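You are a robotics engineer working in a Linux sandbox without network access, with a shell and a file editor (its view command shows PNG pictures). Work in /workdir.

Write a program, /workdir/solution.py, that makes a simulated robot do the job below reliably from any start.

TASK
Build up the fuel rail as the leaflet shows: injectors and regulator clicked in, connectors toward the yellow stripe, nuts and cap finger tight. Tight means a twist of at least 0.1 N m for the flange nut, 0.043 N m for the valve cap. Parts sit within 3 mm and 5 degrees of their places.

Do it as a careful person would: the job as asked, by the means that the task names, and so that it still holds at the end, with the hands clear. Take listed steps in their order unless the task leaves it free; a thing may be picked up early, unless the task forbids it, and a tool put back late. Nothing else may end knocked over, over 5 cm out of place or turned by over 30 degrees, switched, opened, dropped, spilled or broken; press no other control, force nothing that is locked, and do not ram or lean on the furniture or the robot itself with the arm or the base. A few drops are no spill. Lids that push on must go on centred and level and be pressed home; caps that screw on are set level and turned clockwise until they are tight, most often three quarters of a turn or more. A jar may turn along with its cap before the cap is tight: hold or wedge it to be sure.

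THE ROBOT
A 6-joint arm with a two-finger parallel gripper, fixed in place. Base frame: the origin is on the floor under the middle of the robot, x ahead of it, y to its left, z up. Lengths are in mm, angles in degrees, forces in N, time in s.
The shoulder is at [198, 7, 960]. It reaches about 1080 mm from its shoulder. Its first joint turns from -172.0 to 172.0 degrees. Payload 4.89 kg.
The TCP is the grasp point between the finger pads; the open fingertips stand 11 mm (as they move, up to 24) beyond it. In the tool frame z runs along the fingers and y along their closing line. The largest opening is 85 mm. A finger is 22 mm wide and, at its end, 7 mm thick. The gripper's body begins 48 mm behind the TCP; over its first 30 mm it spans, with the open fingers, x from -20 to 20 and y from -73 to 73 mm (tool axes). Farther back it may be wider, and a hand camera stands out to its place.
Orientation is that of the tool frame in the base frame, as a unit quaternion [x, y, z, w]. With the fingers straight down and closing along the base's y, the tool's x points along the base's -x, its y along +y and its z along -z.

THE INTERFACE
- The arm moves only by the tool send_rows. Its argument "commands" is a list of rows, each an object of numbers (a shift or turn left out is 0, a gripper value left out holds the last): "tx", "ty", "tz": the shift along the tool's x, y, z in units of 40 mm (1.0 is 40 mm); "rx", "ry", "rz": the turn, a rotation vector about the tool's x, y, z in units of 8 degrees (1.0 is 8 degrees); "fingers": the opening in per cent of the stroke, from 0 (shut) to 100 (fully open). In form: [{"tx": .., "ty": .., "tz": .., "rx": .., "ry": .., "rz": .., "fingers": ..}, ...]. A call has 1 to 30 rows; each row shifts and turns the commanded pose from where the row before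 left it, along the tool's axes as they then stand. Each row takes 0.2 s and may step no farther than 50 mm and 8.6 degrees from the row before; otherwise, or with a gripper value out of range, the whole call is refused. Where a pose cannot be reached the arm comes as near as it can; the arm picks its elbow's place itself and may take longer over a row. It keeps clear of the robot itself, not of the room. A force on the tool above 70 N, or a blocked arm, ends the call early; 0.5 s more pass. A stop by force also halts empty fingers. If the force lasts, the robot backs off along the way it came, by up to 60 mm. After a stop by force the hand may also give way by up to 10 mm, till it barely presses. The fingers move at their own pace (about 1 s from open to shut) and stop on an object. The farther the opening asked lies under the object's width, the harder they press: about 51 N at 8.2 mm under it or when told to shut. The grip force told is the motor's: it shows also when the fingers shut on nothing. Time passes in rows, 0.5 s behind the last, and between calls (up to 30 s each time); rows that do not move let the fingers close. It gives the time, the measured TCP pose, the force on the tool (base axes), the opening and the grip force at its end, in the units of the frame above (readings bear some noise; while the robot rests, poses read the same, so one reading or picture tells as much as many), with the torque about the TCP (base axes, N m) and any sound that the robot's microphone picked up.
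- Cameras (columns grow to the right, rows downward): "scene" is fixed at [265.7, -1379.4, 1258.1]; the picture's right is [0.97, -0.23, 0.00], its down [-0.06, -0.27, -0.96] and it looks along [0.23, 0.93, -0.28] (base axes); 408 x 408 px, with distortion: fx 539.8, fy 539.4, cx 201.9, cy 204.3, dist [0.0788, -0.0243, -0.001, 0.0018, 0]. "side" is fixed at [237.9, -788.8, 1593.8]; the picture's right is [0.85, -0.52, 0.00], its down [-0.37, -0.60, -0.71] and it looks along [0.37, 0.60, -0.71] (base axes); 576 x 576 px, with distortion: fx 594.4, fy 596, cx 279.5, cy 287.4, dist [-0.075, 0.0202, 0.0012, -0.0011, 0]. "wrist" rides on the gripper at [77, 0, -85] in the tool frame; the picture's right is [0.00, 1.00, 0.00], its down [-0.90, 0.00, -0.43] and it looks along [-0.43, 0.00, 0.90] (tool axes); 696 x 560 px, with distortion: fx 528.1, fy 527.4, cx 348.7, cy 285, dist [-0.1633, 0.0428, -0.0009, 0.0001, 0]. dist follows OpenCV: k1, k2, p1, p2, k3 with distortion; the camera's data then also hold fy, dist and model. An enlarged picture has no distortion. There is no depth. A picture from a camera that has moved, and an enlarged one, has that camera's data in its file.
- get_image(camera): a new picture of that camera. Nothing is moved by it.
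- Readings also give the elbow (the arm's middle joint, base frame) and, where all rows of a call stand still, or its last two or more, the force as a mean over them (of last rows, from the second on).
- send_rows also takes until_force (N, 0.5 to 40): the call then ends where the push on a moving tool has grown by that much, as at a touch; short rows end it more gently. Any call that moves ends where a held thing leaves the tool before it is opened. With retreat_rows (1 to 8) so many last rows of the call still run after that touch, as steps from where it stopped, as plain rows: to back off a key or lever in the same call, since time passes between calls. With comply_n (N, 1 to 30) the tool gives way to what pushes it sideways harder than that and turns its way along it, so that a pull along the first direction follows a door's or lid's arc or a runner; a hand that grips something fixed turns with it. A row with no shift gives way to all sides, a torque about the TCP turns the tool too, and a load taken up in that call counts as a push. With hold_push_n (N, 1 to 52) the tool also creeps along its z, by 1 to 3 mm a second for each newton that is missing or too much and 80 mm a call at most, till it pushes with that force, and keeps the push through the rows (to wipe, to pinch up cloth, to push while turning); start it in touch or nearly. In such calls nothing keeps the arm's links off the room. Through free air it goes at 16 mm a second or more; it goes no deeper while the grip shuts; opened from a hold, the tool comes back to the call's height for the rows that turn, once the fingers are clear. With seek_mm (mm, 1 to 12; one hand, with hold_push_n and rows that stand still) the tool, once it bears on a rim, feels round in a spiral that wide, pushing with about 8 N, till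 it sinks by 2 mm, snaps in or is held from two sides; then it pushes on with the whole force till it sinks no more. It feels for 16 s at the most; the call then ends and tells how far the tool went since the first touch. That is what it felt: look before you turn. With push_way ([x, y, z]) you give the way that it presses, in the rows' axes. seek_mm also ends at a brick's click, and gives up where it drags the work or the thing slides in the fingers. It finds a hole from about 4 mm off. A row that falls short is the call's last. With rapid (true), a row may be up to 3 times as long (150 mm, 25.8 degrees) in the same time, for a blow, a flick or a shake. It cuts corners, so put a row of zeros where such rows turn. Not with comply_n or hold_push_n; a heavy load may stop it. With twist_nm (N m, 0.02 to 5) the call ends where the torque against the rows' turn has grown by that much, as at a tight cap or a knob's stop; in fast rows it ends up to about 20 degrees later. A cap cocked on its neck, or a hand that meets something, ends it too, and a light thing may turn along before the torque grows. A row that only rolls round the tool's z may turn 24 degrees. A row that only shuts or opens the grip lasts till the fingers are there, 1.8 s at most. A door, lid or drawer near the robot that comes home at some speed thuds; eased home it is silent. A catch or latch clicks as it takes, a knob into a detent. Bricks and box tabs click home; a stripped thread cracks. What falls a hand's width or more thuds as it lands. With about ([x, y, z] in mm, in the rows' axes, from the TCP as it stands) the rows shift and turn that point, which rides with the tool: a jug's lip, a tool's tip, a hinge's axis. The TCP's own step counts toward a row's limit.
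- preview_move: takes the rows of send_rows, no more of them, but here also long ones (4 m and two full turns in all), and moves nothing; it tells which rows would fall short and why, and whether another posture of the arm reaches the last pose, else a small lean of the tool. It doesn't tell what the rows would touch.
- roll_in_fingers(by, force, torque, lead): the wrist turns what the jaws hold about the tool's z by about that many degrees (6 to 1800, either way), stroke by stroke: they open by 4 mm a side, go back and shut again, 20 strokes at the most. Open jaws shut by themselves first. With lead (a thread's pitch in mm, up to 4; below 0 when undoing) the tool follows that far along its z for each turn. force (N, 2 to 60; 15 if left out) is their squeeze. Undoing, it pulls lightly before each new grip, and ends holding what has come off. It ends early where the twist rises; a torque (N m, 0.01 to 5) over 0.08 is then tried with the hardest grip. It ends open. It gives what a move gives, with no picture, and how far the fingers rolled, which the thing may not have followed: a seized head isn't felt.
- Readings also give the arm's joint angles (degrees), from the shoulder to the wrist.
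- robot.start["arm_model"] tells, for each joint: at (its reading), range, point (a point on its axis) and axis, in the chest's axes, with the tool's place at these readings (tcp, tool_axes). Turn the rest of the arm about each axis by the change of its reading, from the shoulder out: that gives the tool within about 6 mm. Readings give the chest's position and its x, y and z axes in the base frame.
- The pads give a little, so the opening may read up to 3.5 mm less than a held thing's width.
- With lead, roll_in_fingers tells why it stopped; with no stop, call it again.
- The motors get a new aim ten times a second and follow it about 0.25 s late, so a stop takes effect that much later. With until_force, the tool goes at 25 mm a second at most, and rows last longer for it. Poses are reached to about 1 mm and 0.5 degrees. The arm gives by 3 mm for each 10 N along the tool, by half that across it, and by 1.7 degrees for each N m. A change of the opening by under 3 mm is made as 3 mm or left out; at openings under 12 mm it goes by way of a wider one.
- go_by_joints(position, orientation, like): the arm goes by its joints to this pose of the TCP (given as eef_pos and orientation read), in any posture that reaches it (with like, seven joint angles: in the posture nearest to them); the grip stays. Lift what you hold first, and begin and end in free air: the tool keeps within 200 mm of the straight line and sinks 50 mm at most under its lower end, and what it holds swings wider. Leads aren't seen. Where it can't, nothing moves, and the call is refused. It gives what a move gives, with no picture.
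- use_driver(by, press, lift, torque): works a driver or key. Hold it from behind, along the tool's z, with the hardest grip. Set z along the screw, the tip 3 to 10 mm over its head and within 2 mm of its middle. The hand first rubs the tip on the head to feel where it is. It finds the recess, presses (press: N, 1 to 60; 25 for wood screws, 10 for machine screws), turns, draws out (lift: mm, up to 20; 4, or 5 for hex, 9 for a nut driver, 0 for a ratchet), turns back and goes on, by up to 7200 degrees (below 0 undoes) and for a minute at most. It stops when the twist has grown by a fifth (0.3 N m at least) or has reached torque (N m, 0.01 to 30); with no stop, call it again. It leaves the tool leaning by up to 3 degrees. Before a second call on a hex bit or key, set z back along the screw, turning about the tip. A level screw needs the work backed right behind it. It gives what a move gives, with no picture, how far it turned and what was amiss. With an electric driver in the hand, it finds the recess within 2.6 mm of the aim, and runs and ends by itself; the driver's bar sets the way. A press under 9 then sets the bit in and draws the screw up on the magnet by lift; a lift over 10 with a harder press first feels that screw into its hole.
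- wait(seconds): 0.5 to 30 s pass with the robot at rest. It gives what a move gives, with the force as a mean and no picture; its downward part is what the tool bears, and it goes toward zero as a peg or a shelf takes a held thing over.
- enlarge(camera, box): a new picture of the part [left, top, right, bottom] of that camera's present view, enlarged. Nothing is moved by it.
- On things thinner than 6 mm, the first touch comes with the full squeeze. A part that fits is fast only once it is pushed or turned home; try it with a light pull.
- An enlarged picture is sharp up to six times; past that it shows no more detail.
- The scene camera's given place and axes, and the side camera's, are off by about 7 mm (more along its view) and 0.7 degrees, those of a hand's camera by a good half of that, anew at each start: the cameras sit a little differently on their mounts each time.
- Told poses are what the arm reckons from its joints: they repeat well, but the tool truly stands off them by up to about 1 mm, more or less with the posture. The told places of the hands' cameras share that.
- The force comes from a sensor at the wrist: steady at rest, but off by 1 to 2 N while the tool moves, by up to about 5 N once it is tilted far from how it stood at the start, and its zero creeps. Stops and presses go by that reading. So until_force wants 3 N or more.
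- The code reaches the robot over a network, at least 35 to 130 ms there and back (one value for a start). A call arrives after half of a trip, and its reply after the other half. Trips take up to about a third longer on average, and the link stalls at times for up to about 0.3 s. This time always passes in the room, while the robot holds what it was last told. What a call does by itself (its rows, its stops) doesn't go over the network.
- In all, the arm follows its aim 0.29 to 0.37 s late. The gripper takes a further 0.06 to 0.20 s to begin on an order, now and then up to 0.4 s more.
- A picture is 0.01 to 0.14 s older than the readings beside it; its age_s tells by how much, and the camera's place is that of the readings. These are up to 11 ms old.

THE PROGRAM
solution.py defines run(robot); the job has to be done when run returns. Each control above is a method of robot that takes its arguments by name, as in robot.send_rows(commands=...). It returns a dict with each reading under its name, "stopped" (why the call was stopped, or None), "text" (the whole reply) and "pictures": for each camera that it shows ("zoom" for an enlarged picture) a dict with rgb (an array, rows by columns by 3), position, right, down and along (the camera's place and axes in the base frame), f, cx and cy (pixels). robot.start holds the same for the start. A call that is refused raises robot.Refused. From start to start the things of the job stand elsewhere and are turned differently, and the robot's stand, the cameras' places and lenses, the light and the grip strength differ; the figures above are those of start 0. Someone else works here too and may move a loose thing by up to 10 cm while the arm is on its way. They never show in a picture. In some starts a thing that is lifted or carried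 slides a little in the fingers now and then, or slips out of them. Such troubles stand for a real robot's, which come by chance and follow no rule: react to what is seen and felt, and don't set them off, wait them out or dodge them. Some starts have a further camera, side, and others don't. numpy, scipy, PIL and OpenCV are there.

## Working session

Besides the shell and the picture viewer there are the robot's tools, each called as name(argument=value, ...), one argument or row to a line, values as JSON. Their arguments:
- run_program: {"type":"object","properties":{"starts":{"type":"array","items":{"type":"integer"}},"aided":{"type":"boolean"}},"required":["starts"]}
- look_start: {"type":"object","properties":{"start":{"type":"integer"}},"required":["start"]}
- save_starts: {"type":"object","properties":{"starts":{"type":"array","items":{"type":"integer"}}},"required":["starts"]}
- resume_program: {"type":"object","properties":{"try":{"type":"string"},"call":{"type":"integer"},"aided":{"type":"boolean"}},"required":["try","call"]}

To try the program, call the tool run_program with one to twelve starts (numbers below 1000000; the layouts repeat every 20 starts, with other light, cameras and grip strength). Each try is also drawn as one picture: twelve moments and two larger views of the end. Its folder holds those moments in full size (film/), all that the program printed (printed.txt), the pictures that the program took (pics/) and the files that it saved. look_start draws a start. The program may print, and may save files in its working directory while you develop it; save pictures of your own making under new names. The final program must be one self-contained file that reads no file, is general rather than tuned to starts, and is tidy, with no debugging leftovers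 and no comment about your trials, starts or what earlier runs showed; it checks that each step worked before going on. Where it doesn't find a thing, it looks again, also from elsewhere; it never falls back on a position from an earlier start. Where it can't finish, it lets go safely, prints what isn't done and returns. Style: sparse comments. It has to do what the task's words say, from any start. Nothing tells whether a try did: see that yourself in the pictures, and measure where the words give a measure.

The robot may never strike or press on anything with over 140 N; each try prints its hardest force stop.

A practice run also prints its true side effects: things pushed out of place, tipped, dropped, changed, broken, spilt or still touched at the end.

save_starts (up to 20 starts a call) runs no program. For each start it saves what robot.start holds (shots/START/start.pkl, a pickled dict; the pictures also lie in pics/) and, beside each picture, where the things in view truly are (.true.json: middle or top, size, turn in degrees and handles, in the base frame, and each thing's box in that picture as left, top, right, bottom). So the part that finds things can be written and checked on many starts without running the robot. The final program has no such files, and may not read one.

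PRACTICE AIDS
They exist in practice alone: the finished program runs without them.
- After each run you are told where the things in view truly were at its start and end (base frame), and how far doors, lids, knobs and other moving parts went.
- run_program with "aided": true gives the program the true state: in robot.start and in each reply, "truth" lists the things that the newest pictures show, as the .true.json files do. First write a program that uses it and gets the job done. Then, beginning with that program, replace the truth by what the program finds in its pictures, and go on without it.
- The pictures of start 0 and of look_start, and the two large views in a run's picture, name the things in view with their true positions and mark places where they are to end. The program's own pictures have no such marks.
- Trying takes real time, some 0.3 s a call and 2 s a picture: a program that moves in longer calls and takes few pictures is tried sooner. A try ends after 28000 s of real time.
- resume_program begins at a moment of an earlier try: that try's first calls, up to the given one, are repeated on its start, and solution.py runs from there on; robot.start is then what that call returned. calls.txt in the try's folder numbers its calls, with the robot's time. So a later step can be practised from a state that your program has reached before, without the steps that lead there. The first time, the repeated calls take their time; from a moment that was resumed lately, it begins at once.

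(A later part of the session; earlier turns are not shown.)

run_program(
  starts=[82,83,84,85,86,87,88,89,90,91,92,93],
)

```text
start 82: the program ran to its end; ended at 1309 s after 362 calls; force stops 0; side effects: none; picture: runs/034_start82/film.png
truly, at the start (base frame, mm): fuel rail middle [395.0, 161.0, 763.0], turned 106.0 degrees; green injector middle [654.0, 153.0, 749.0], turned 169.0 degrees; green injector middle [644.0, -26.0, 753.0], turned 8.0 degrees; green injector middle [695.0, 251.0, 749.0], turned 29.0 degrees; green injector middle [567.0, 117.0, 749.0], turned -156.0 degrees; flange nut middle [475.0, -349.0, 745.0], turned -14.0 degrees; flange nut middle [778.0, -371.0, 745.0], turned 159.0 degrees; pressure regulator middle [688.0, -283.0, 758.0], turned -7.0 degrees; valve cap middle [706.0, -531.0, 748.0], turned 4.0 degrees
truly, at the end (base frame, mm): fuel rail middle [572.0, -110.0, 859.0], turned -90.0 degrees; green injector middle [553.0, -15.0, 812.0], turned -91.0 degrees; green injector middle [553.0, -155.0, 812.0], turned -90.0 degrees; green injector middle [553.0, -225.0, 812.0], turned -91.0 degrees; green injector middle [553.0, -85.0, 812.0], turned -91.0 degrees; flange nut middle [588.0, -190.0, 875.0], turned -16.0 degrees; flange nut middle [588.0, -50.0, 875.0], turned 166.0 degrees; pressure regulator middle [559.0, -245.0, 897.0], turned -120.0 degrees; valve cap middle [559.0, 5.0, 882.0], turned 25.0 degrees; leaflet middle [894.0, -118.0, 873.0], turned -78.0 degrees
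The fuel rail is built up.

start 83: the program ran to its end; ended at 1234 s after 369 calls; force stops 0; side effects: none; picture: runs/034_start83/film.png
truly, at the start (base frame, mm): fuel rail middle [558.0, -255.0, 763.0], turned -37.0 degrees; green injector middle [590.0, -68.0, 749.0], turned -36.0 degrees; green injector middle [563.0, -422.0, 749.0], turned 77.0 degrees; green injector middle [706.0, -116.0, 750.0], turned 58.0 degrees; green injector middle [504.0, -525.0, 749.0], turned 149.0 degrees; flange nut middle [43.0, -713.0, 745.0], turned -18.0 degrees; flange nut middle [142.0, -654.0, 745.0], turned 34.0 degrees; pressure regulator middle [368.0, -346.0, 759.0], turned 138.0 degrees; valve cap middle [317.0, -398.0, 748.0], turned 30.0 degrees; leaflet middle [588.0, -683.0, 873.0], turned -137.0 degrees
truly, at the end (base frame, mm): fuel rail middle [433.0, -447.0, 859.0], turned -135.0 degrees; green injector middle [487.0, -367.0, 812.0], turned -134.0 degrees; green injector middle [437.0, -416.0, 812.0], turned -134.0 degrees; green injector middle [338.0, -515.0, 812.0], turned -136.0 degrees; green injector middle [388.0, -465.0, 812.0], turned -136.0 degrees; flange nut middle [486.0, -416.0, 875.0], turned 0.0 degrees; flange nut middle [387.0, -515.0, 875.0], turned 29.0 degrees; pressure regulator middle [328.0, -533.0, 897.0], turned 31.0 degrees; valve cap middle [505.0, -356.0, 882.0], turned 53.0 degrees; leaflet middle [588.0, -683.0, 873.0], turned -137.0 degrees
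The fuel rail is built up.

start 84: the program ran to its end; ended at 1338 s after 408 calls; force stops 0; side effects: none; picture: runs/034_start84/film.png
truly, at the start (base frame, mm): fuel rail middle [741.0, 84.0, 763.0], turned -164.0 degrees; green injector middle [645.0, 201.0, 749.0], turned 66.0 degrees; green injector middle [677.0, 288.0, 749.0], turned 11.0 degrees; green injector middle [748.0, 348.0, 749.0], turned 107.0 degrees; green injector middle [974.0, 136.0, 749.0], turned -20.0 degrees; flange nut middle [590.0, -113.0, 745.0], turned -78.0 degrees; flange nut middle [679.0, -477.0, 745.0], turned 26.0 degrees; pressure regulator middle [600.0, -230.0, 758.0], turned -21.0 degrees; valve cap middle [932.0, -455.0, 748.0], turned -60.0 degrees
truly, at the end (base frame, mm): fuel rail middle [772.0, -110.0, 859.0], turned -90.0 degrees; green injector middle [753.0, -16.0, 812.0], turned -88.0 degrees; green injector middle [753.0, -156.0, 812.0], turned -88.0 degrees; green injector middle [753.0, -225.0, 812.0], turned -90.0 degrees; green injector middle [753.0, -85.0, 812.0], turned -91.0 degrees; flange nut middle [788.0, -50.0, 875.0], turned -76.0 degrees; flange nut middle [788.0, -190.0, 875.0], turned 48.0 degrees; pressure regulator middle [759.0, -245.0, 897.0], turned -123.0 degrees; valve cap middle [759.0, 5.0, 882.0], turned 48.0 degrees
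The fuel rail is built up.

start 85: the program ran to its end; ended at 1185 s after 352 calls; force stops 0; side effects: none; picture: runs/034_start85/film.png
truly, at the start (base frame, mm): fuel rail middle [439.0, 28.0, 763.0], turned -115.0 degrees; green injector middle [659.0, 353.0, 749.0], turned -10.0 degrees; green injector middle [671.0, 131.0, 749.0], turned 136.0 degrees; green injector middle [584.0, 58.0, 755.0], turned 90.0 degrees; green injector middle [632.0, 265.0, 749.0], turned 127.0 degrees; flange nut middle [533.0, -357.0, 745.0], turned 1.0 degrees; flange nut middle [712.0, -212.0, 745.0], turned -172.0 degrees; pressure regulator middle [694.0, -117.0, 758.0], turned -27.0 degrees; valve cap middle [508.0, -483.0, 748.0], turned -134.0 degrees
truly, at the end (base frame, mm): fuel rail middle [573.0, -110.0, 859.0], turned -90.0 degrees; green injector middle [553.0, -225.0, 812.0], turned -91.0 degrees; green injector middle [553.0, -155.0, 812.0], turned -90.0 degrees; green injector middle [553.0, -85.0, 812.0], turned -90.0 degrees; green injector middle [553.0, -15.0, 812.0], turned -92.0 degrees; flange nut middle [588.0, -50.0, 875.0], turned 17.0 degrees; flange nut middle [588.0, -190.0, 875.0], turned 161.0 degrees; pressure regulator middle [560.0, -245.0, 897.0], turned -119.0 degrees; valve cap middle [560.0, 5.0, 882.0], turned -87.0 degrees
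Setback: the valve cap is not where the fingers sought it.
The fuel rail is built up.

start 86: the program ran to its end; ended at 1394 s after 376 calls; force stops 0; side effects: none; picture: runs/034_start86/film.png
truly, at the start (base frame, mm): fuel rail middle [594.0, 272.0, 763.0], turned -1.0 degrees; green injector middle [692.0, 194.0, 749.0], turned -42.0 degrees; green injector middle [527.0, -94.0, 749.0], turned 153.0 degrees; green injector middle [625.0, 9.0, 756.0], turned 108.0 degrees; green injector middle [544.0, 22.0, 753.0], turned 137.0 degrees; flange nut middle [475.0, -177.0, 745.0], turned -69.0 degrees; flange nut middle [597.0, -520.0, 745.0], turned -46.0 degrees; pressure regulator middle [686.0, -325.0, 761.0], turned 9.0 degrees; valve cap middle [468.0, -491.0, 748.0], turned -179.0 degrees
truly, at the end (base frame, mm): fuel rail middle [622.0, -160.0, 859.0], turned -90.0 degrees; green injector middle [603.0, -275.0, 812.0], turned -91.0 degrees; green injector middle [603.0, -205.0, 812.0], turned -91.0 degrees; green injector middle [603.0, -65.0, 812.0], turned -92.0 degrees; green injector middle [603.0, -135.0, 812.0], turned -90.0 degrees; flange nut middle [638.0, -240.0, 875.0], turned -79.0 degrees; flange nut middle [638.0, -100.0, 875.0], turned -15.0 degrees; pressure regulator middle [609.0, -295.0, 897.0], turned -104.0 degrees; valve cap middle [609.0, -45.0, 882.0], turned -134.0 degrees
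The fuel rail is built up.

start 87: the program ran to its end; ended at 1488 s after 446 calls; force stops 0; side effects: none; picture: runs/034_start87/film.png
truly, at the start (base frame, mm): fuel rail middle [715.0, 322.0, 763.0], turned -2.0 degrees; green injector middle [625.0, 574.0, 749.0], turned 85.0 degrees; green injector middle [772.0, 226.0, 749.0], turned 90.0 degrees; green injector middle [717.0, 536.0, 749.0], turned 104.0 degrees; green injector middle [736.0, 139.0, 754.0], turned -30.0 degrees; flange nut middle [501.0, 15.0, 745.0], turned -105.0 degrees; flange nut middle [752.0, -262.0, 745.0], turned -169.0 degrees; pressure regulator middle [793.0, 59.0, 758.0], turned -163.0 degrees; valve cap middle [614.0, -181.0, 748.0], turned -159.0 degrees
truly, at the end (base frame, mm): fuel rail middle [672.0, 90.0, 859.0], turned -90.0 degrees; green injector middle [653.0, -25.0, 812.0], turned -90.0 degrees; green injector middle [653.0, 115.0, 812.0], turned -90.0 degrees; green injector middle [653.0, 45.0, 812.0], turned -90.0 degrees; green injector middle [653.0, 185.0, 812.0], turned -90.0 degrees; flange nut middle [688.0, 10.0, 875.0], turned -105.0 degrees; flange nut middle [688.0, 150.0, 875.0], turned -163.0 degrees; pressure regulator middle [659.0, -45.0, 897.0], turned -106.0 degrees; valve cap middle [659.0, 205.0, 882.0], turned -108.0 degrees; leaflet middle [1001.0, 171.0, 873.0], turned -95.0 degrees
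Setback: the injector is not in the fingers.
Setback: the injector is not in the fingers.
Setback: the rail is not where the fingers sought it.
The fuel rail is built up.

start 88: the program ran to its end; ended at 1310 s after 360 calls; force stops 0; side effects: none; picture: runs/034_start88/film.png
truly, at the start (base frame, mm): fuel rail middle [481.0, 32.0, 763.0], turned -79.0 degrees; green injector middle [612.0, 119.0, 752.0], turned 99.0 degrees; green injector middle [831.0, 281.0, 749.0], turned -81.0 degrees; green injector middle [731.0, 241.0, 749.0], turned 26.0 degrees; green injector middle [565.0, 371.0, 749.0], turned 58.0 degrees; flange nut middle [730.0, -127.0, 745.0], turned -102.0 degrees; flange nut middle [512.0, -436.0, 745.0], turned -128.0 degrees; pressure regulator middle [468.0, -212.0, 759.0], turned -7.0 degrees; valve cap middle [586.0, -322.0, 748.0], turned 109.0 degrees; leaflet middle [926.0, -38.0, 873.0], turned -95.0 degrees
truly, at the end (base frame, mm): fuel rail middle [622.0, -60.0, 859.0], turned -90.0 degrees; green injector middle [603.0, 35.0, 812.0], turned -91.0 degrees; green injector middle [603.0, -105.0, 812.0], turned -90.0 degrees; green injector middle [603.0, -35.0, 812.0], turned -90.0 degrees; green injector middle [603.0, -175.0, 812.0], turned -90.0 degrees; flange nut middle [638.0, -140.0, 875.0], turned -134.0 degrees; flange nut middle [638.0, 0.0, 875.0], turned -106.0 degrees; pressure regulator middle [609.0, -195.0, 897.0], turned -72.0 degrees; valve cap middle [609.0, 55.0, 882.0], turned 140.0 degrees; leaflet middle [926.0, -38.0, 873.0], turned -95.0 degrees
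Setback: the injector is not in the fingers.
The fuel rail is built up.

start 89: the program ran to its end; ended at 1305 s after 376 calls; force stops 0; side effects: none; picture: runs/034_start89/film.png
truly, at the start (base frame, mm): fuel rail middle [689.0, 36.0, 763.0], turned 4.0 degrees; green injector middle [542.0, 335.0, 749.0], turned -172.0 degrees; green injector middle [885.0, 112.0, 749.0], turned 141.0 degrees; green injector middle [651.0, 286.0, 749.0], turned 80.0 degrees; green injector middle [596.0, 136.0, 749.0], turned -38.0 degrees; flange nut middle [616.0, -378.0, 745.0], turned 84.0 degrees; flange nut middle [538.0, -291.0, 745.0], turned -7.0 degrees; pressure regulator middle [679.0, -375.0, 758.0], turned 44.0 degrees; valve cap middle [576.0, -167.0, 748.0], turned 66.0 degrees
truly, at the end (base frame, mm): fuel rail middle [672.0, -160.0, 859.0], turned -90.0 degrees; green injector middle [653.0, -275.0, 812.0], turned -92.0 degrees; green injector middle [653.0, -205.0, 812.0], turned -90.0 degrees; green injector middle [653.0, -66.0, 812.0], turned -87.0 degrees; green injector middle [653.0, -135.0, 812.0], turned -90.0 degrees; flange nut middle [688.0, -100.0, 875.0], turned 105.0 degrees; flange nut middle [688.0, -240.0, 875.0], turned -13.0 degrees; pressure regulator middle [659.0, -295.0, 897.0], turned 74.0 degrees; valve cap middle [659.0, -45.0, 882.0], turned 82.0 degrees; leaflet middle [1001.0, -206.0, 873.0], turned -98.0 degrees
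Setback: the flange nut is not where the fingers sought it.
The fuel rail is built up.

start 90: the program ran to its end; ended at 1283 s after 357 calls; force stops 0; side effects: none; picture: runs/034_start90/film.png
truly, at the start (base frame, mm): fuel rail middle [413.0, 87.0, 763.0], turned 87.0 degrees; green injector middle [654.0, 250.0, 749.0], turned -177.0 degrees; green injector middle [523.0, 405.0, 749.0], turned -29.0 degrees; green injector middle [679.0, 49.0, 749.0], turned 150.0 degrees; green injector middle [490.0, -8.0, 755.0], turned -156.0 degrees; flange nut middle [700.0, -210.0, 745.0], turned -173.0 degrees; flange nut middle [554.0, -287.0, 745.0], turned 119.0 degrees; pressure regulator middle [420.0, -189.0, 758.0], turned 125.0 degrees; valve cap middle [448.0, -265.0, 748.0], turned -142.0 degrees; leaflet middle [846.0, -55.0, 873.0], turned -87.0 degrees
truly, at the end (base frame, mm): fuel rail middle [572.0, -60.0, 859.0], turned -90.0 degrees; green injector middle [553.0, 35.0, 812.0], turned -90.0 degrees; green injector middle [553.0, -105.0, 812.0], turned -89.0 degrees; green injector middle [553.0, -35.0, 812.0], turned -91.0 degrees; green injector middle [553.0, -175.0, 812.0], turned -90.0 degrees; flange nut middle [588.0, -140.0, 875.0], turned 162.0 degrees; flange nut middle [588.0, 0.0, 875.0], turned 135.0 degrees; pressure regulator middle [559.0, -195.0, 897.0], turned 150.0 degrees; valve cap middle [559.0, 55.0, 882.0], turned -97.0 degrees; leaflet middle [846.0, -55.0, 873.0], turned -87.0 degrees
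The fuel rail is built up.

start 91: the program ran to its end; ended at 1202 s after 346 calls; force stops 0; side effects: none; picture: runs/034_start91/film.png
truly, at the start (base frame, mm): fuel rail middle [718.0, 144.0, 763.0], turned -89.0 degrees; green injector middle [538.0, -6.0, 752.0], turned 169.0 degrees; green injector middle [666.0, 369.0, 749.0], turned 169.0 degrees; green injector middle [630.0, 99.0, 749.0], turned -89.0 degrees; green injector middle [476.0, 238.0, 749.0], turned 85.0 degrees; flange nut middle [487.0, -203.0, 745.0], turned 153.0 degrees; flange nut middle [721.0, -234.0, 745.0], turned -130.0 degrees; pressure regulator middle [633.0, -440.0, 759.0], turned 162.0 degrees; valve cap middle [711.0, -449.0, 748.0], turned -49.0 degrees
truly, at the end (base frame, mm): fuel rail middle [622.0, -110.0, 859.0], turned -90.0 degrees; green injector middle [603.0, -85.0, 812.0], turned -90.0 degrees; green injector middle [603.0, -225.0, 812.0], turned -89.0 degrees; green injector middle [603.0, -15.0, 812.0], turned -89.0 degrees; green injector middle [603.0, -155.0, 812.0], turned -88.0 degrees; flange nut middle [638.0, -190.0, 875.0], turned 134.0 degrees; flange nut middle [638.0, -50.0, 875.0], turned -137.0 degrees; pressure regulator middle [609.0, -245.0, 897.0], turned 165.0 degrees; valve cap middle [609.0, 5.0, 882.0], turned -17.0 degrees; leaflet middle [877.0, -159.0, 873.0], turned -91.0 degrees
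The fuel rail is built up.

start 92: the program ran to its end; ended at 1401 s after 429 calls; force stops 0; side effects: none; picture: runs/034_start92/film.png
truly, at the start (base frame, mm): fuel rail middle [757.0, 81.0, 763.0], turned -1.0 degrees; green injector middle [978.0, 161.0, 749.0], turned -127.0 degrees; green injector middle [727.0, 278.0, 749.0], turned 66.0 degrees; green injector middle [937.0, 254.0, 749.0], turned 31.0 degrees; green injector middle [882.0, 1.0, 749.0], turned 83.0 degrees; flange nut middle [855.0, -152.0, 745.0], turned -154.0 degrees; flange nut middle [731.0, -409.0, 745.0], turned 36.0 degrees; pressure regulator middle [756.0, -472.0, 758.0], turned -30.0 degrees; valve cap middle [699.0, -567.0, 748.0], turned -89.0 degrees
truly, at the end (base frame, mm): fuel rail middle [772.0, -160.0, 859.0], turned -90.0 degrees; green injector middle [753.0, -65.0, 812.0], turned -92.0 degrees; green injector middle [753.0, -205.0, 812.0], turned -91.0 degrees; green injector middle [753.0, -275.0, 812.0], turned -89.0 degrees; green injector middle [753.0, -135.0, 812.0], turned -90.0 degrees; flange nut middle [788.0, -240.0, 875.0], turned -165.0 degrees; flange nut middle [788.0, -100.0, 875.0], turned 45.0 degrees; pressure regulator middle [759.0, -295.0, 897.0], turned -107.0 degrees; valve cap middle [759.0, -45.0, 882.0], turned -46.0 degrees; leaflet middle [1066.0, -174.0, 873.0], turned -99.0 degrees
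The fuel rail is built up.

start 93: the program ran to its end; ended at 1409 s after 407 calls; force stops 0; side effects: none; picture: runs/034_start93/film.png
truly, at the start (base frame, mm): fuel rail middle [643.0, 28.0, 763.0], turned 1.0 degrees; green injector middle [609.0, -82.0, 757.0], turned -12.0 degrees; green injector middle [508.0, -60.0, 749.0], turned 178.0 degrees; green injector middle [770.0, -80.0, 749.0], turned -142.0 degrees; green injector middle [876.0, 107.0, 749.0], turned -165.0 degrees; flange nut middle [804.0, -483.0, 745.0], turned -101.0 degrees; flange nut middle [605.0, -526.0, 745.0], turned -161.0 degrees; pressure regulator middle [768.0, -282.0, 758.0], turned -107.0 degrees; valve cap middle [846.0, -519.0, 748.0], turned 88.0 degrees
truly, at the end (base frame, mm): fuel rail middle [672.0, -210.0, 859.0], turned -90.0 degrees; green injector middle [653.0, -325.0, 812.0], turned -92.0 degrees; green injector middle [653.0, -185.0, 812.0], turned -91.0 degrees; green injector middle [653.0, -115.0, 812.0], turned -90.0 degrees; green injector middle [653.0, -255.0, 812.0], turned -89.0 degrees; flange nut middle [688.0, -290.0, 875.0], turned -106.0 degrees; flange nut middle [688.0, -150.0, 875.0], turned -136.0 degrees; pressure regulator middle [659.0, -345.0, 897.0], turned -120.0 degrees; valve cap middle [659.0, -95.0, 882.0], turned -136.0 degrees; leaflet middle [987.0, -210.0, 873.0], turned -100.0 degrees
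Setback: the injector is not in the fingers.
Setback: the injector is not in the fingers.
The fuel rail is built up.
```

```bash
cd /workdir && ls runs/034_start87; grep -m3 "roll_in" runs/034_start87/calls.txt | cut -c1-300; grep -m3 -i "heard\|snap\|click" runs/034_start87/calls.txt | cut -c1-300; tail -3 runs/034_start87/calls.txt | cut -c1-300; for d in runs/034_*; do echo $d torque $(grep -c "torque asked" $d/calls.txt) clicks $(grep -ci "snap\|click" $d/calls.txt) crack $(grep -ci "crack" $d/calls.txt); done; cmp solution.py runs/034_start87/solution.py && echo same
```

```text
calls.txt
film
film.png
pics
printed.txt
solution.py
312 842.2 s roll_in_fingers
314 872.1 s roll_in_fingers
316 901.4 s roll_in_fingers
444 1484.5 s send_rows
445 1486.0 s send_rows
446 1487.6 s send_rows
runs/034_start82 torque 0 clicks 0 crack 0
runs/034_start83 torque 0 clicks 0 crack 0
runs/034_start84 torque 0 clicks 0 crack 0
runs/034_start85 torque 0 clicks 0 crack 0
runs/034_start86 torque 0 clicks 0 crack 0
runs/034_start87 torque 0 clicks 0 crack 0
runs/034_start88 torque 0 clicks 0 crack 0
runs/034_start89 torque 0 clicks 0 crack 0
runs/034_start90 torque 0 clicks 0 crack 0
runs/034_start91 torque 0 clicks 0 crack 0
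runs/034_start92 torque 0 clicks 0 crack 0
runs/034_start93 torque 0 clicks 0 crack 0
same
```

View /workdir/runs/034_start87/film.png

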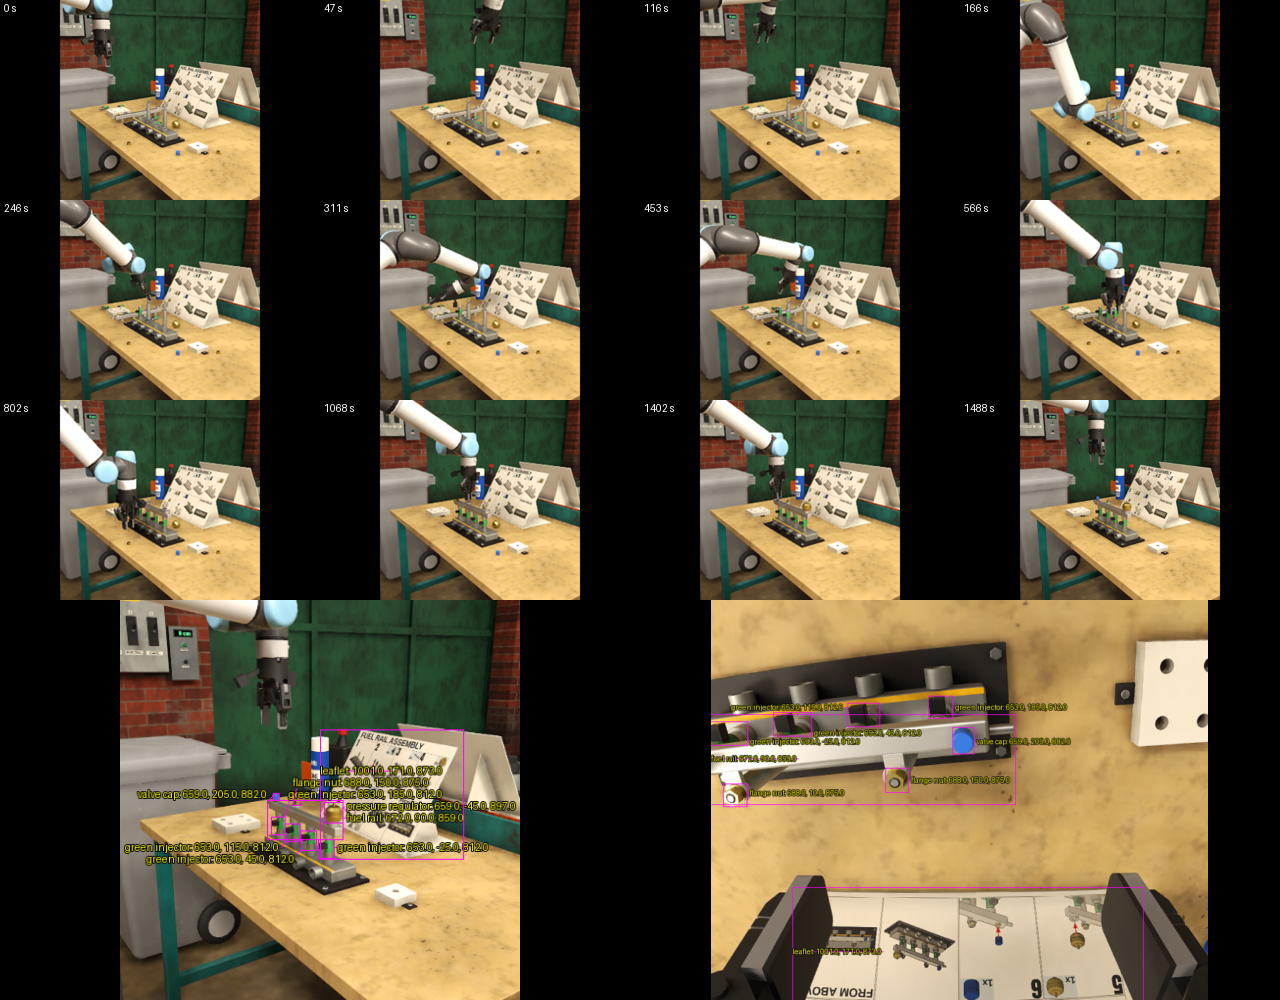

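run_program(
  starts=[94,95,96,97,98,99,100,101],
)

```text
start 94: the program ran to its end; ended at 1162 s after 361 calls; force stops 0; side effects: none; picture: runs/035_start94/film.png
truly, at the start (base frame, mm): fuel rail middle [608.0, -471.0, 763.0], turned -127.0 degrees; green injector middle [604.0, -274.0, 749.0], turned -86.0 degrees; green injector middle [508.0, -178.0, 749.0], turned 73.0 degrees; green injector middle [336.0, -688.0, 749.0], turned 122.0 degrees; green injector middle [418.0, -485.0, 757.0], turned 15.0 degrees; flange nut middle [74.0, -594.0, 745.0], turned 178.0 degrees; flange nut middle [42.0, -757.0, 745.0], turned 34.0 degrees; pressure regulator middle [6.0, -804.0, 758.0], turned -171.0 degrees; valve cap middle [143.0, -589.0, 748.0], turned -21.0 degrees
truly, at the end (base frame, mm): fuel rail middle [292.0, -588.0, 859.0], turned -135.0 degrees; green injector middle [345.0, -508.0, 812.0], turned -135.0 degrees; green injector middle [246.0, -607.0, 812.0], turned -134.0 degrees; green injector middle [296.0, -557.0, 812.0], turned -134.0 degrees; green injector middle [197.0, -656.0, 812.0], turned -135.0 degrees; flange nut middle [246.0, -656.0, 875.0], turned -179.0 degrees; flange nut middle [345.0, -557.0, 875.0], turned 60.0 degrees; pressure regulator middle [187.0, -675.0, 897.0], turned -159.0 degrees; valve cap middle [364.0, -498.0, 882.0], turned -15.0 degrees; leaflet middle [479.0, -838.0, 873.0], turned -137.0 degrees
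Setback: the rail is not where the fingers sought it.
The fuel rail is built up.

start 95: the program ran to its end; ended at 1214 s after 383 calls; force stops 0; side effects: none; picture: runs/035_start95/film.png
truly, at the start (base frame, mm): fuel rail middle [695.0, 136.0, 763.0], turned 152.0 degrees; green injector middle [693.0, 322.0, 749.0], turned -41.0 degrees; green injector middle [659.0, 265.0, 749.0], turned -99.0 degrees; green injector middle [475.0, 350.0, 749.0], turned -131.0 degrees; green injector middle [592.0, 519.0, 749.0], turned 136.0 degrees; flange nut middle [718.0, -89.0, 745.0], turned -130.0 degrees; flange nut middle [533.0, -444.0, 745.0], turned 69.0 degrees; pressure regulator middle [483.0, -383.0, 759.0], turned -39.0 degrees; valve cap middle [614.0, -414.0, 748.0], turned -19.0 degrees
truly, at the end (base frame, mm): fuel rail middle [622.0, -10.0, 859.0], turned -90.0 degrees; green injector middle [603.0, -55.0, 812.0], turned -91.0 degrees; green injector middle [603.0, 85.0, 812.0], turned -91.0 degrees; green injector middle [603.0, 15.0, 812.0], turned -90.0 degrees; green injector middle [603.0, -125.0, 812.0], turned -90.0 degrees; flange nut middle [638.0, -90.0, 875.0], turned -165.0 degrees; flange nut middle [638.0, 50.0, 875.0], turned 107.0 degrees; pressure regulator middle [609.0, -145.0, 897.0], turned 11.0 degrees; valve cap middle [609.0, 105.0, 882.0], turned 28.0 degrees; leaflet middle [978.0, 51.0, 873.0], turned -88.0 degrees
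The fuel rail is built up.

start 96: the program ran to its end; ended at 1119 s after 333 calls; force stops 0; side effects: none; picture: runs/035_start96/film.png
truly, at the start (base frame, mm): fuel rail middle [773.0, 377.0, 763.0], turned 10.0 degrees; green injector middle [602.0, 577.0, 749.0], turned 40.0 degrees; green injector middle [824.0, 239.0, 749.0], turned -146.0 degrees; green injector middle [647.0, 278.0, 757.0], turned 134.0 degrees; green injector middle [683.0, 196.0, 781.0], turned 75.0 degrees; flange nut middle [695.0, -228.0, 745.0], turned -34.0 degrees; flange nut middle [582.0, 75.0, 745.0], turned 150.0 degrees; pressure regulator middle [632.0, -56.0, 758.0], turned -12.0 degrees; valve cap middle [876.0, -213.0, 748.0], turned 60.0 degrees
truly, at the end (base frame, mm): fuel rail middle [722.0, 140.0, 859.0], turned -90.0 degrees; green injector middle [703.0, 235.0, 812.0], turned -89.0 degrees; green injector middle [703.0, 25.0, 812.0], turned -91.0 degrees; green injector middle [703.0, 165.0, 812.0], turned -89.0 degrees; green injector middle [703.0, 95.0, 812.0], turned -90.0 degrees; flange nut middle [738.0, 200.0, 875.0], turned -15.0 degrees; flange nut middle [738.0, 60.0, 875.0], turned 135.0 degrees; pressure regulator middle [709.0, 5.0, 897.0], turned -120.0 degrees; valve cap middle [709.0, 255.0, 882.0], turned 109.0 degrees
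The fuel rail is built up.

start 97: the program ran to its end; ended at 1338 s after 437 calls; force stops 0; side effects: none; picture: runs/035_start97/film.png
truly, at the start (base frame, mm): fuel rail middle [897.0, 33.0, 763.0], turned -178.0 degrees; green injector middle [834.0, -87.0, 752.0], turned -2.0 degrees; green injector middle [686.0, -148.0, 754.0], turned 154.0 degrees; green injector middle [880.0, 113.0, 749.0], turned -22.0 degrees; green injector middle [917.0, -181.0, 749.0], turned 43.0 degrees; flange nut middle [933.0, -354.0, 745.0], turned 12.0 degrees; flange nut middle [675.0, -601.0, 745.0], turned -152.0 degrees; pressure regulator middle [660.0, -302.0, 758.0], turned 41.0 degrees; valve cap middle [870.0, -489.0, 748.0], turned 88.0 degrees
truly, at the end (base frame, mm): fuel rail middle [772.0, -210.0, 859.0], turned -90.0 degrees; green injector middle [753.0, -185.0, 812.0], turned -90.0 degrees; green injector middle [753.0, -255.0, 812.0], turned -90.0 degrees; green injector middle [753.0, -115.0, 812.0], turned -89.0 degrees; green injector middle [753.0, -325.0, 812.0], turned -90.0 degrees; flange nut middle [788.0, -150.0, 875.0], turned 76.0 degrees; flange nut middle [788.0, -290.0, 875.0], turned -149.0 degrees; pressure regulator middle [759.0, -345.0, 897.0], turned 167.0 degrees; valve cap middle [759.0, -95.0, 882.0], turned 104.0 degrees; leaflet middle [1087.0, -238.0, 873.0], turned -83.0 degrees
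Setback: the injector is not in the fingers.
Setback: the valve cap is not where it was.
The fuel rail is built up.

start 98: the program ran to its end; ended at 1168 s after 350 calls; force stops 0; side effects: none; picture: runs/035_start98/film.png
truly, at the start (base frame, mm): fuel rail middle [660.0, 118.0, 763.0], turned 0.0 degrees; green injector middle [867.0, 139.0, 749.0], turned 143.0 degrees; green injector middle [517.0, 209.0, 749.0], turned 54.0 degrees; green injector middle [696.0, 313.0, 749.0], turned -124.0 degrees; green injector middle [672.0, 47.0, 757.0], turned -138.0 degrees; flange nut middle [543.0, -230.0, 745.0], turned 82.0 degrees; flange nut middle [650.0, -463.0, 745.0], turned 16.0 degrees; pressure regulator middle [668.0, -552.0, 758.0], turned 167.0 degrees; valve cap middle [521.0, -281.0, 748.0], turned -107.0 degrees
truly, at the end (base frame, mm): fuel rail middle [672.0, -110.0, 859.0], turned -90.0 degrees; green injector middle [653.0, -85.0, 812.0], turned -91.0 degrees; green injector middle [653.0, -155.0, 812.0], turned -90.0 degrees; green injector middle [653.0, -15.0, 812.0], turned -90.0 degrees; green injector middle [653.0, -225.0, 812.0], turned -91.0 degrees; flange nut middle [688.0, -190.0, 875.0], turned 74.0 degrees; flange nut middle [688.0, -50.0, 875.0], turned 47.0 degrees; pressure regulator middle [659.0, -245.0, 897.0], turned -149.0 degrees; valve cap middle [659.0, 5.0, 882.0], turned -80.0 degrees
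The fuel rail is built up.

start 99: the program ran to its end; ended at 1330 s after 458 calls; force stops 0; side effects: none; picture: runs/035_start99/film.png
truly, at the start (base frame, mm): fuel rail middle [840.0, -6.0, 763.0], turned 95.0 degrees; green injector middle [750.0, 216.0, 749.0], turned 25.0 degrees; green injector middle [725.0, 376.0, 750.0], turned 130.0 degrees; green injector middle [707.0, 110.0, 753.0], turned 92.0 degrees; green injector middle [634.0, -17.0, 752.0], turned 165.0 degrees; flange nut middle [613.0, -424.0, 745.0], turned -91.0 degrees; flange nut middle [851.0, -257.0, 745.0], turned -23.0 degrees; pressure regulator middle [772.0, -264.0, 758.0], turned 105.0 degrees; valve cap middle [599.0, -173.0, 748.0], turned -136.0 degrees
truly, at the end (base frame, mm): fuel rail middle [722.0, -60.0, 859.0], turned -90.0 degrees; green injector middle [703.0, 35.0, 812.0], turned -88.0 degrees; green injector middle [703.0, -105.0, 812.0], turned -90.0 degrees; green injector middle [703.0, -175.0, 812.0], turned -91.0 degrees; green injector middle [703.0, -35.0, 812.0], turned -89.0 degrees; flange nut middle [738.0, 0.0, 875.0], turned -74.0 degrees; flange nut middle [738.0, -140.0, 875.0], turned -15.0 degrees; pressure regulator middle [709.0, -195.0, 897.0], turned 116.0 degrees; valve cap middle [709.0, 55.0, 882.0], turned -107.0 degrees; leaflet middle [1043.0, -85.0, 873.0], turned -82.0 degrees
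Setback: the flange nut is not where the fingers sought it.
Setback: the regulator is not in the fingers.
Setback: the regulator is not in the fingers.
The fuel rail is built up.

start 100: the program ran to its end; ended at 1298 s after 403 calls; force stops 0; side effects: none; picture: runs/035_start100/film.png
truly, at the start (base frame, mm): fuel rail middle [582.0, 102.0, 763.0], turned -11.0 degrees; green injector middle [664.0, 11.0, 753.0], turned 86.0 degrees; green injector middle [506.0, -239.0, 749.0], turned -16.0 degrees; green injector middle [812.0, 228.0, 749.0], turned 16.0 degrees; green injector middle [499.0, -116.0, 749.0], turned -40.0 degrees; flange nut middle [729.0, -248.0, 745.0], turned 107.0 degrees; flange nut middle [752.0, -479.0, 745.0], turned 52.0 degrees; pressure regulator middle [610.0, -404.0, 759.0], turned 149.0 degrees; valve cap middle [792.0, -400.0, 748.0], turned -31.0 degrees
truly, at the end (base frame, mm): fuel rail middle [622.0, -160.0, 859.0], turned -90.0 degrees; green injector middle [603.0, -205.0, 812.0], turned -90.0 degrees; green injector middle [603.0, -135.0, 812.0], turned -90.0 degrees; green injector middle [603.0, -275.0, 812.0], turned -90.0 degrees; green injector middle [603.0, -65.0, 812.0], turned -89.0 degrees; flange nut middle [638.0, -240.0, 875.0], turned 73.0 degrees; flange nut middle [638.0, -100.0, 875.0], turned 45.0 degrees; pressure regulator middle [609.0, -295.0, 897.0], turned -120.0 degrees; valve cap middle [609.0, -45.0, 882.0], turned -19.0 degrees; leaflet middle [941.0, -82.0, 873.0], turned -83.0 degrees
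Setback: the rail is not in the fingers.
The fuel rail is built up.

start 101: the program ran to its end; ended at 1196 s after 372 calls; force stops 0; side effects: none; picture: runs/035_start101/film.png
truly, at the start (base frame, mm): fuel rail middle [728.0, 297.0, 763.0], turned 95.0 degrees; green injector middle [505.0, 216.0, 749.0], turned -135.0 degrees; green injector middle [742.0, 63.0, 749.0], turned -79.0 degrees; green injector middle [554.0, 420.0, 749.0], turned 81.0 degrees; green injector middle [464.0, 23.0, 749.0], turned 119.0 degrees; flange nut middle [518.0, -69.0, 745.0], turned 114.0 degrees; flange nut middle [438.0, -103.0, 745.0], turned 69.0 degrees; pressure regulator middle [765.0, -246.0, 758.0], turned 79.0 degrees; valve cap middle [726.0, -385.0, 748.0], turned 62.0 degrees
truly, at the end (base frame, mm): fuel rail middle [622.0, -10.0, 859.0], turned -90.0 degrees; green injector middle [603.0, 15.0, 812.0], turned -89.0 degrees; green injector middle [603.0, -55.0, 812.0], turned -91.0 degrees; green injector middle [603.0, -125.0, 812.0], turned -89.0 degrees; green injector middle [603.0, 85.0, 812.0], turned -90.0 degrees; flange nut middle [638.0, -90.0, 875.0], turned 104.0 degrees; flange nut middle [638.0, 50.0, 875.0], turned 76.0 degrees; pressure regulator middle [609.0, -145.0, 897.0], turned -119.0 degrees; valve cap middle [609.0, 105.0, 882.0], turned 91.0 degrees; leaflet middle [936.0, 111.0, 873.0], turned -100.0 degrees
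The fuel rail is built up.
```

```bash
cd /workdir && cmp solution.py runs/035_start100/solution.py && cmp solution.py runs/034_start82/solution.py && echo same && grep -H Setback runs/03[45]_*/printed.txt | sed 's/runs.//; s/.printed.txt//' | sort | uniq -c; grep -l "built up" runs/03[45]_*/printed.txt | wc -l
```

```text
same
      1 034_start85:Setback: the valve cap is not where the fingers sought it.
      2 034_start87:Setback: the injector is not in the fingers.
      1 034_start87:Setback: the rail is not where the fingers sought it.
      1 034_start88:Setback: the injector is not in the fingers.
      1 034_start89:Setback: the flange nut is not where the fingers sought it.
      2 034_start93:Setback: the injector is not in the fingers.
      1 035_start100:Setback: the rail is not in the fingers.
      1 035_start94:Setback: the rail is not where the fingers sought it.
      1 035_start97:Setback: the injector is not in the fingers.
      1 035_start97:Setback: the valve cap is not where it was.
      1 035_start99:Setback: the flange nut is not where the fingers sought it.
      2 035_start99:Setback: the regulator is not in the fingers.
20
```

View /workdir/runs/035_start100/film.png

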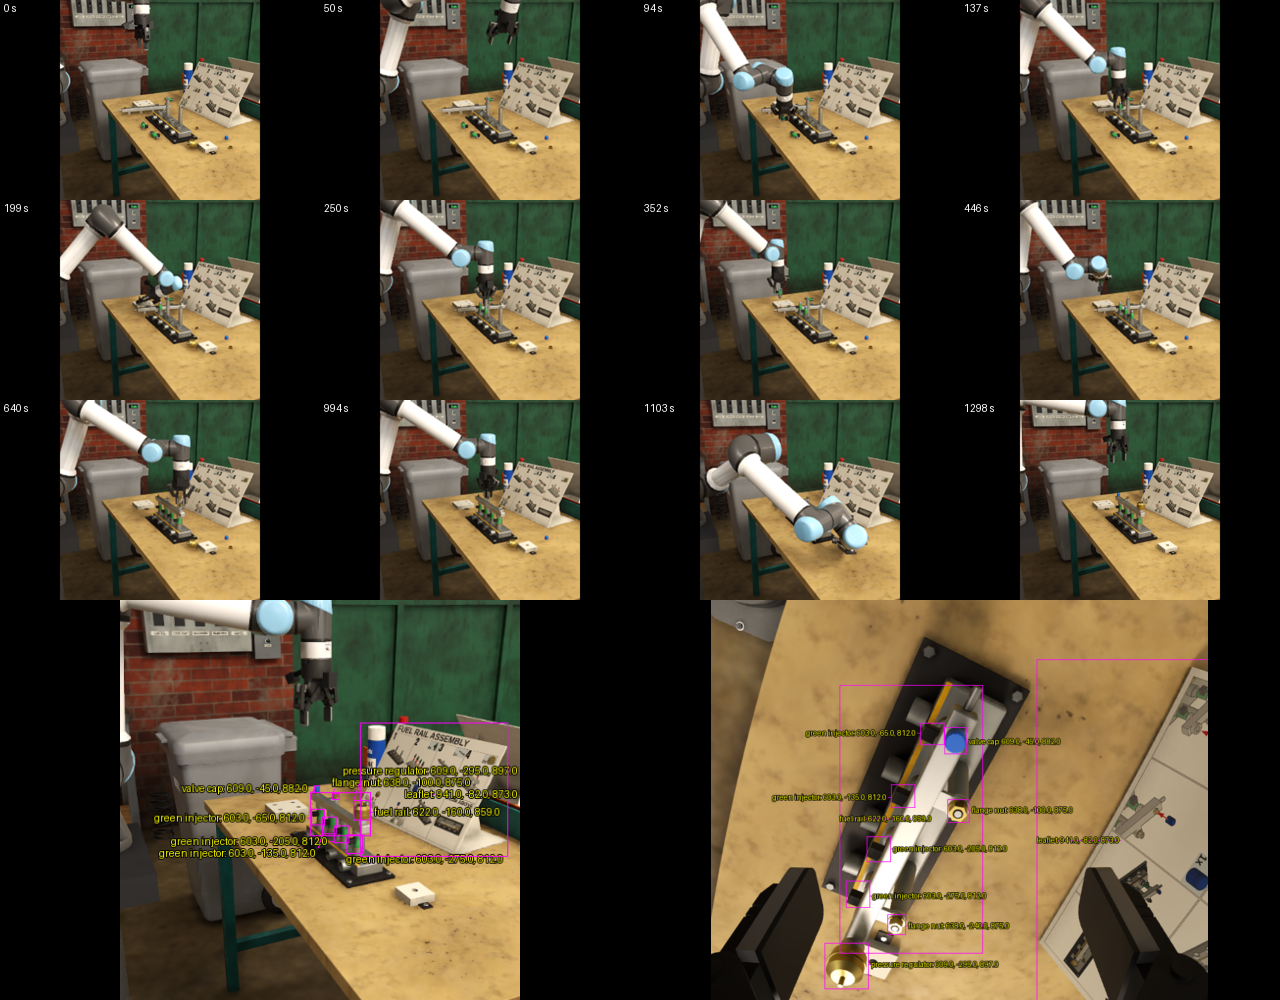

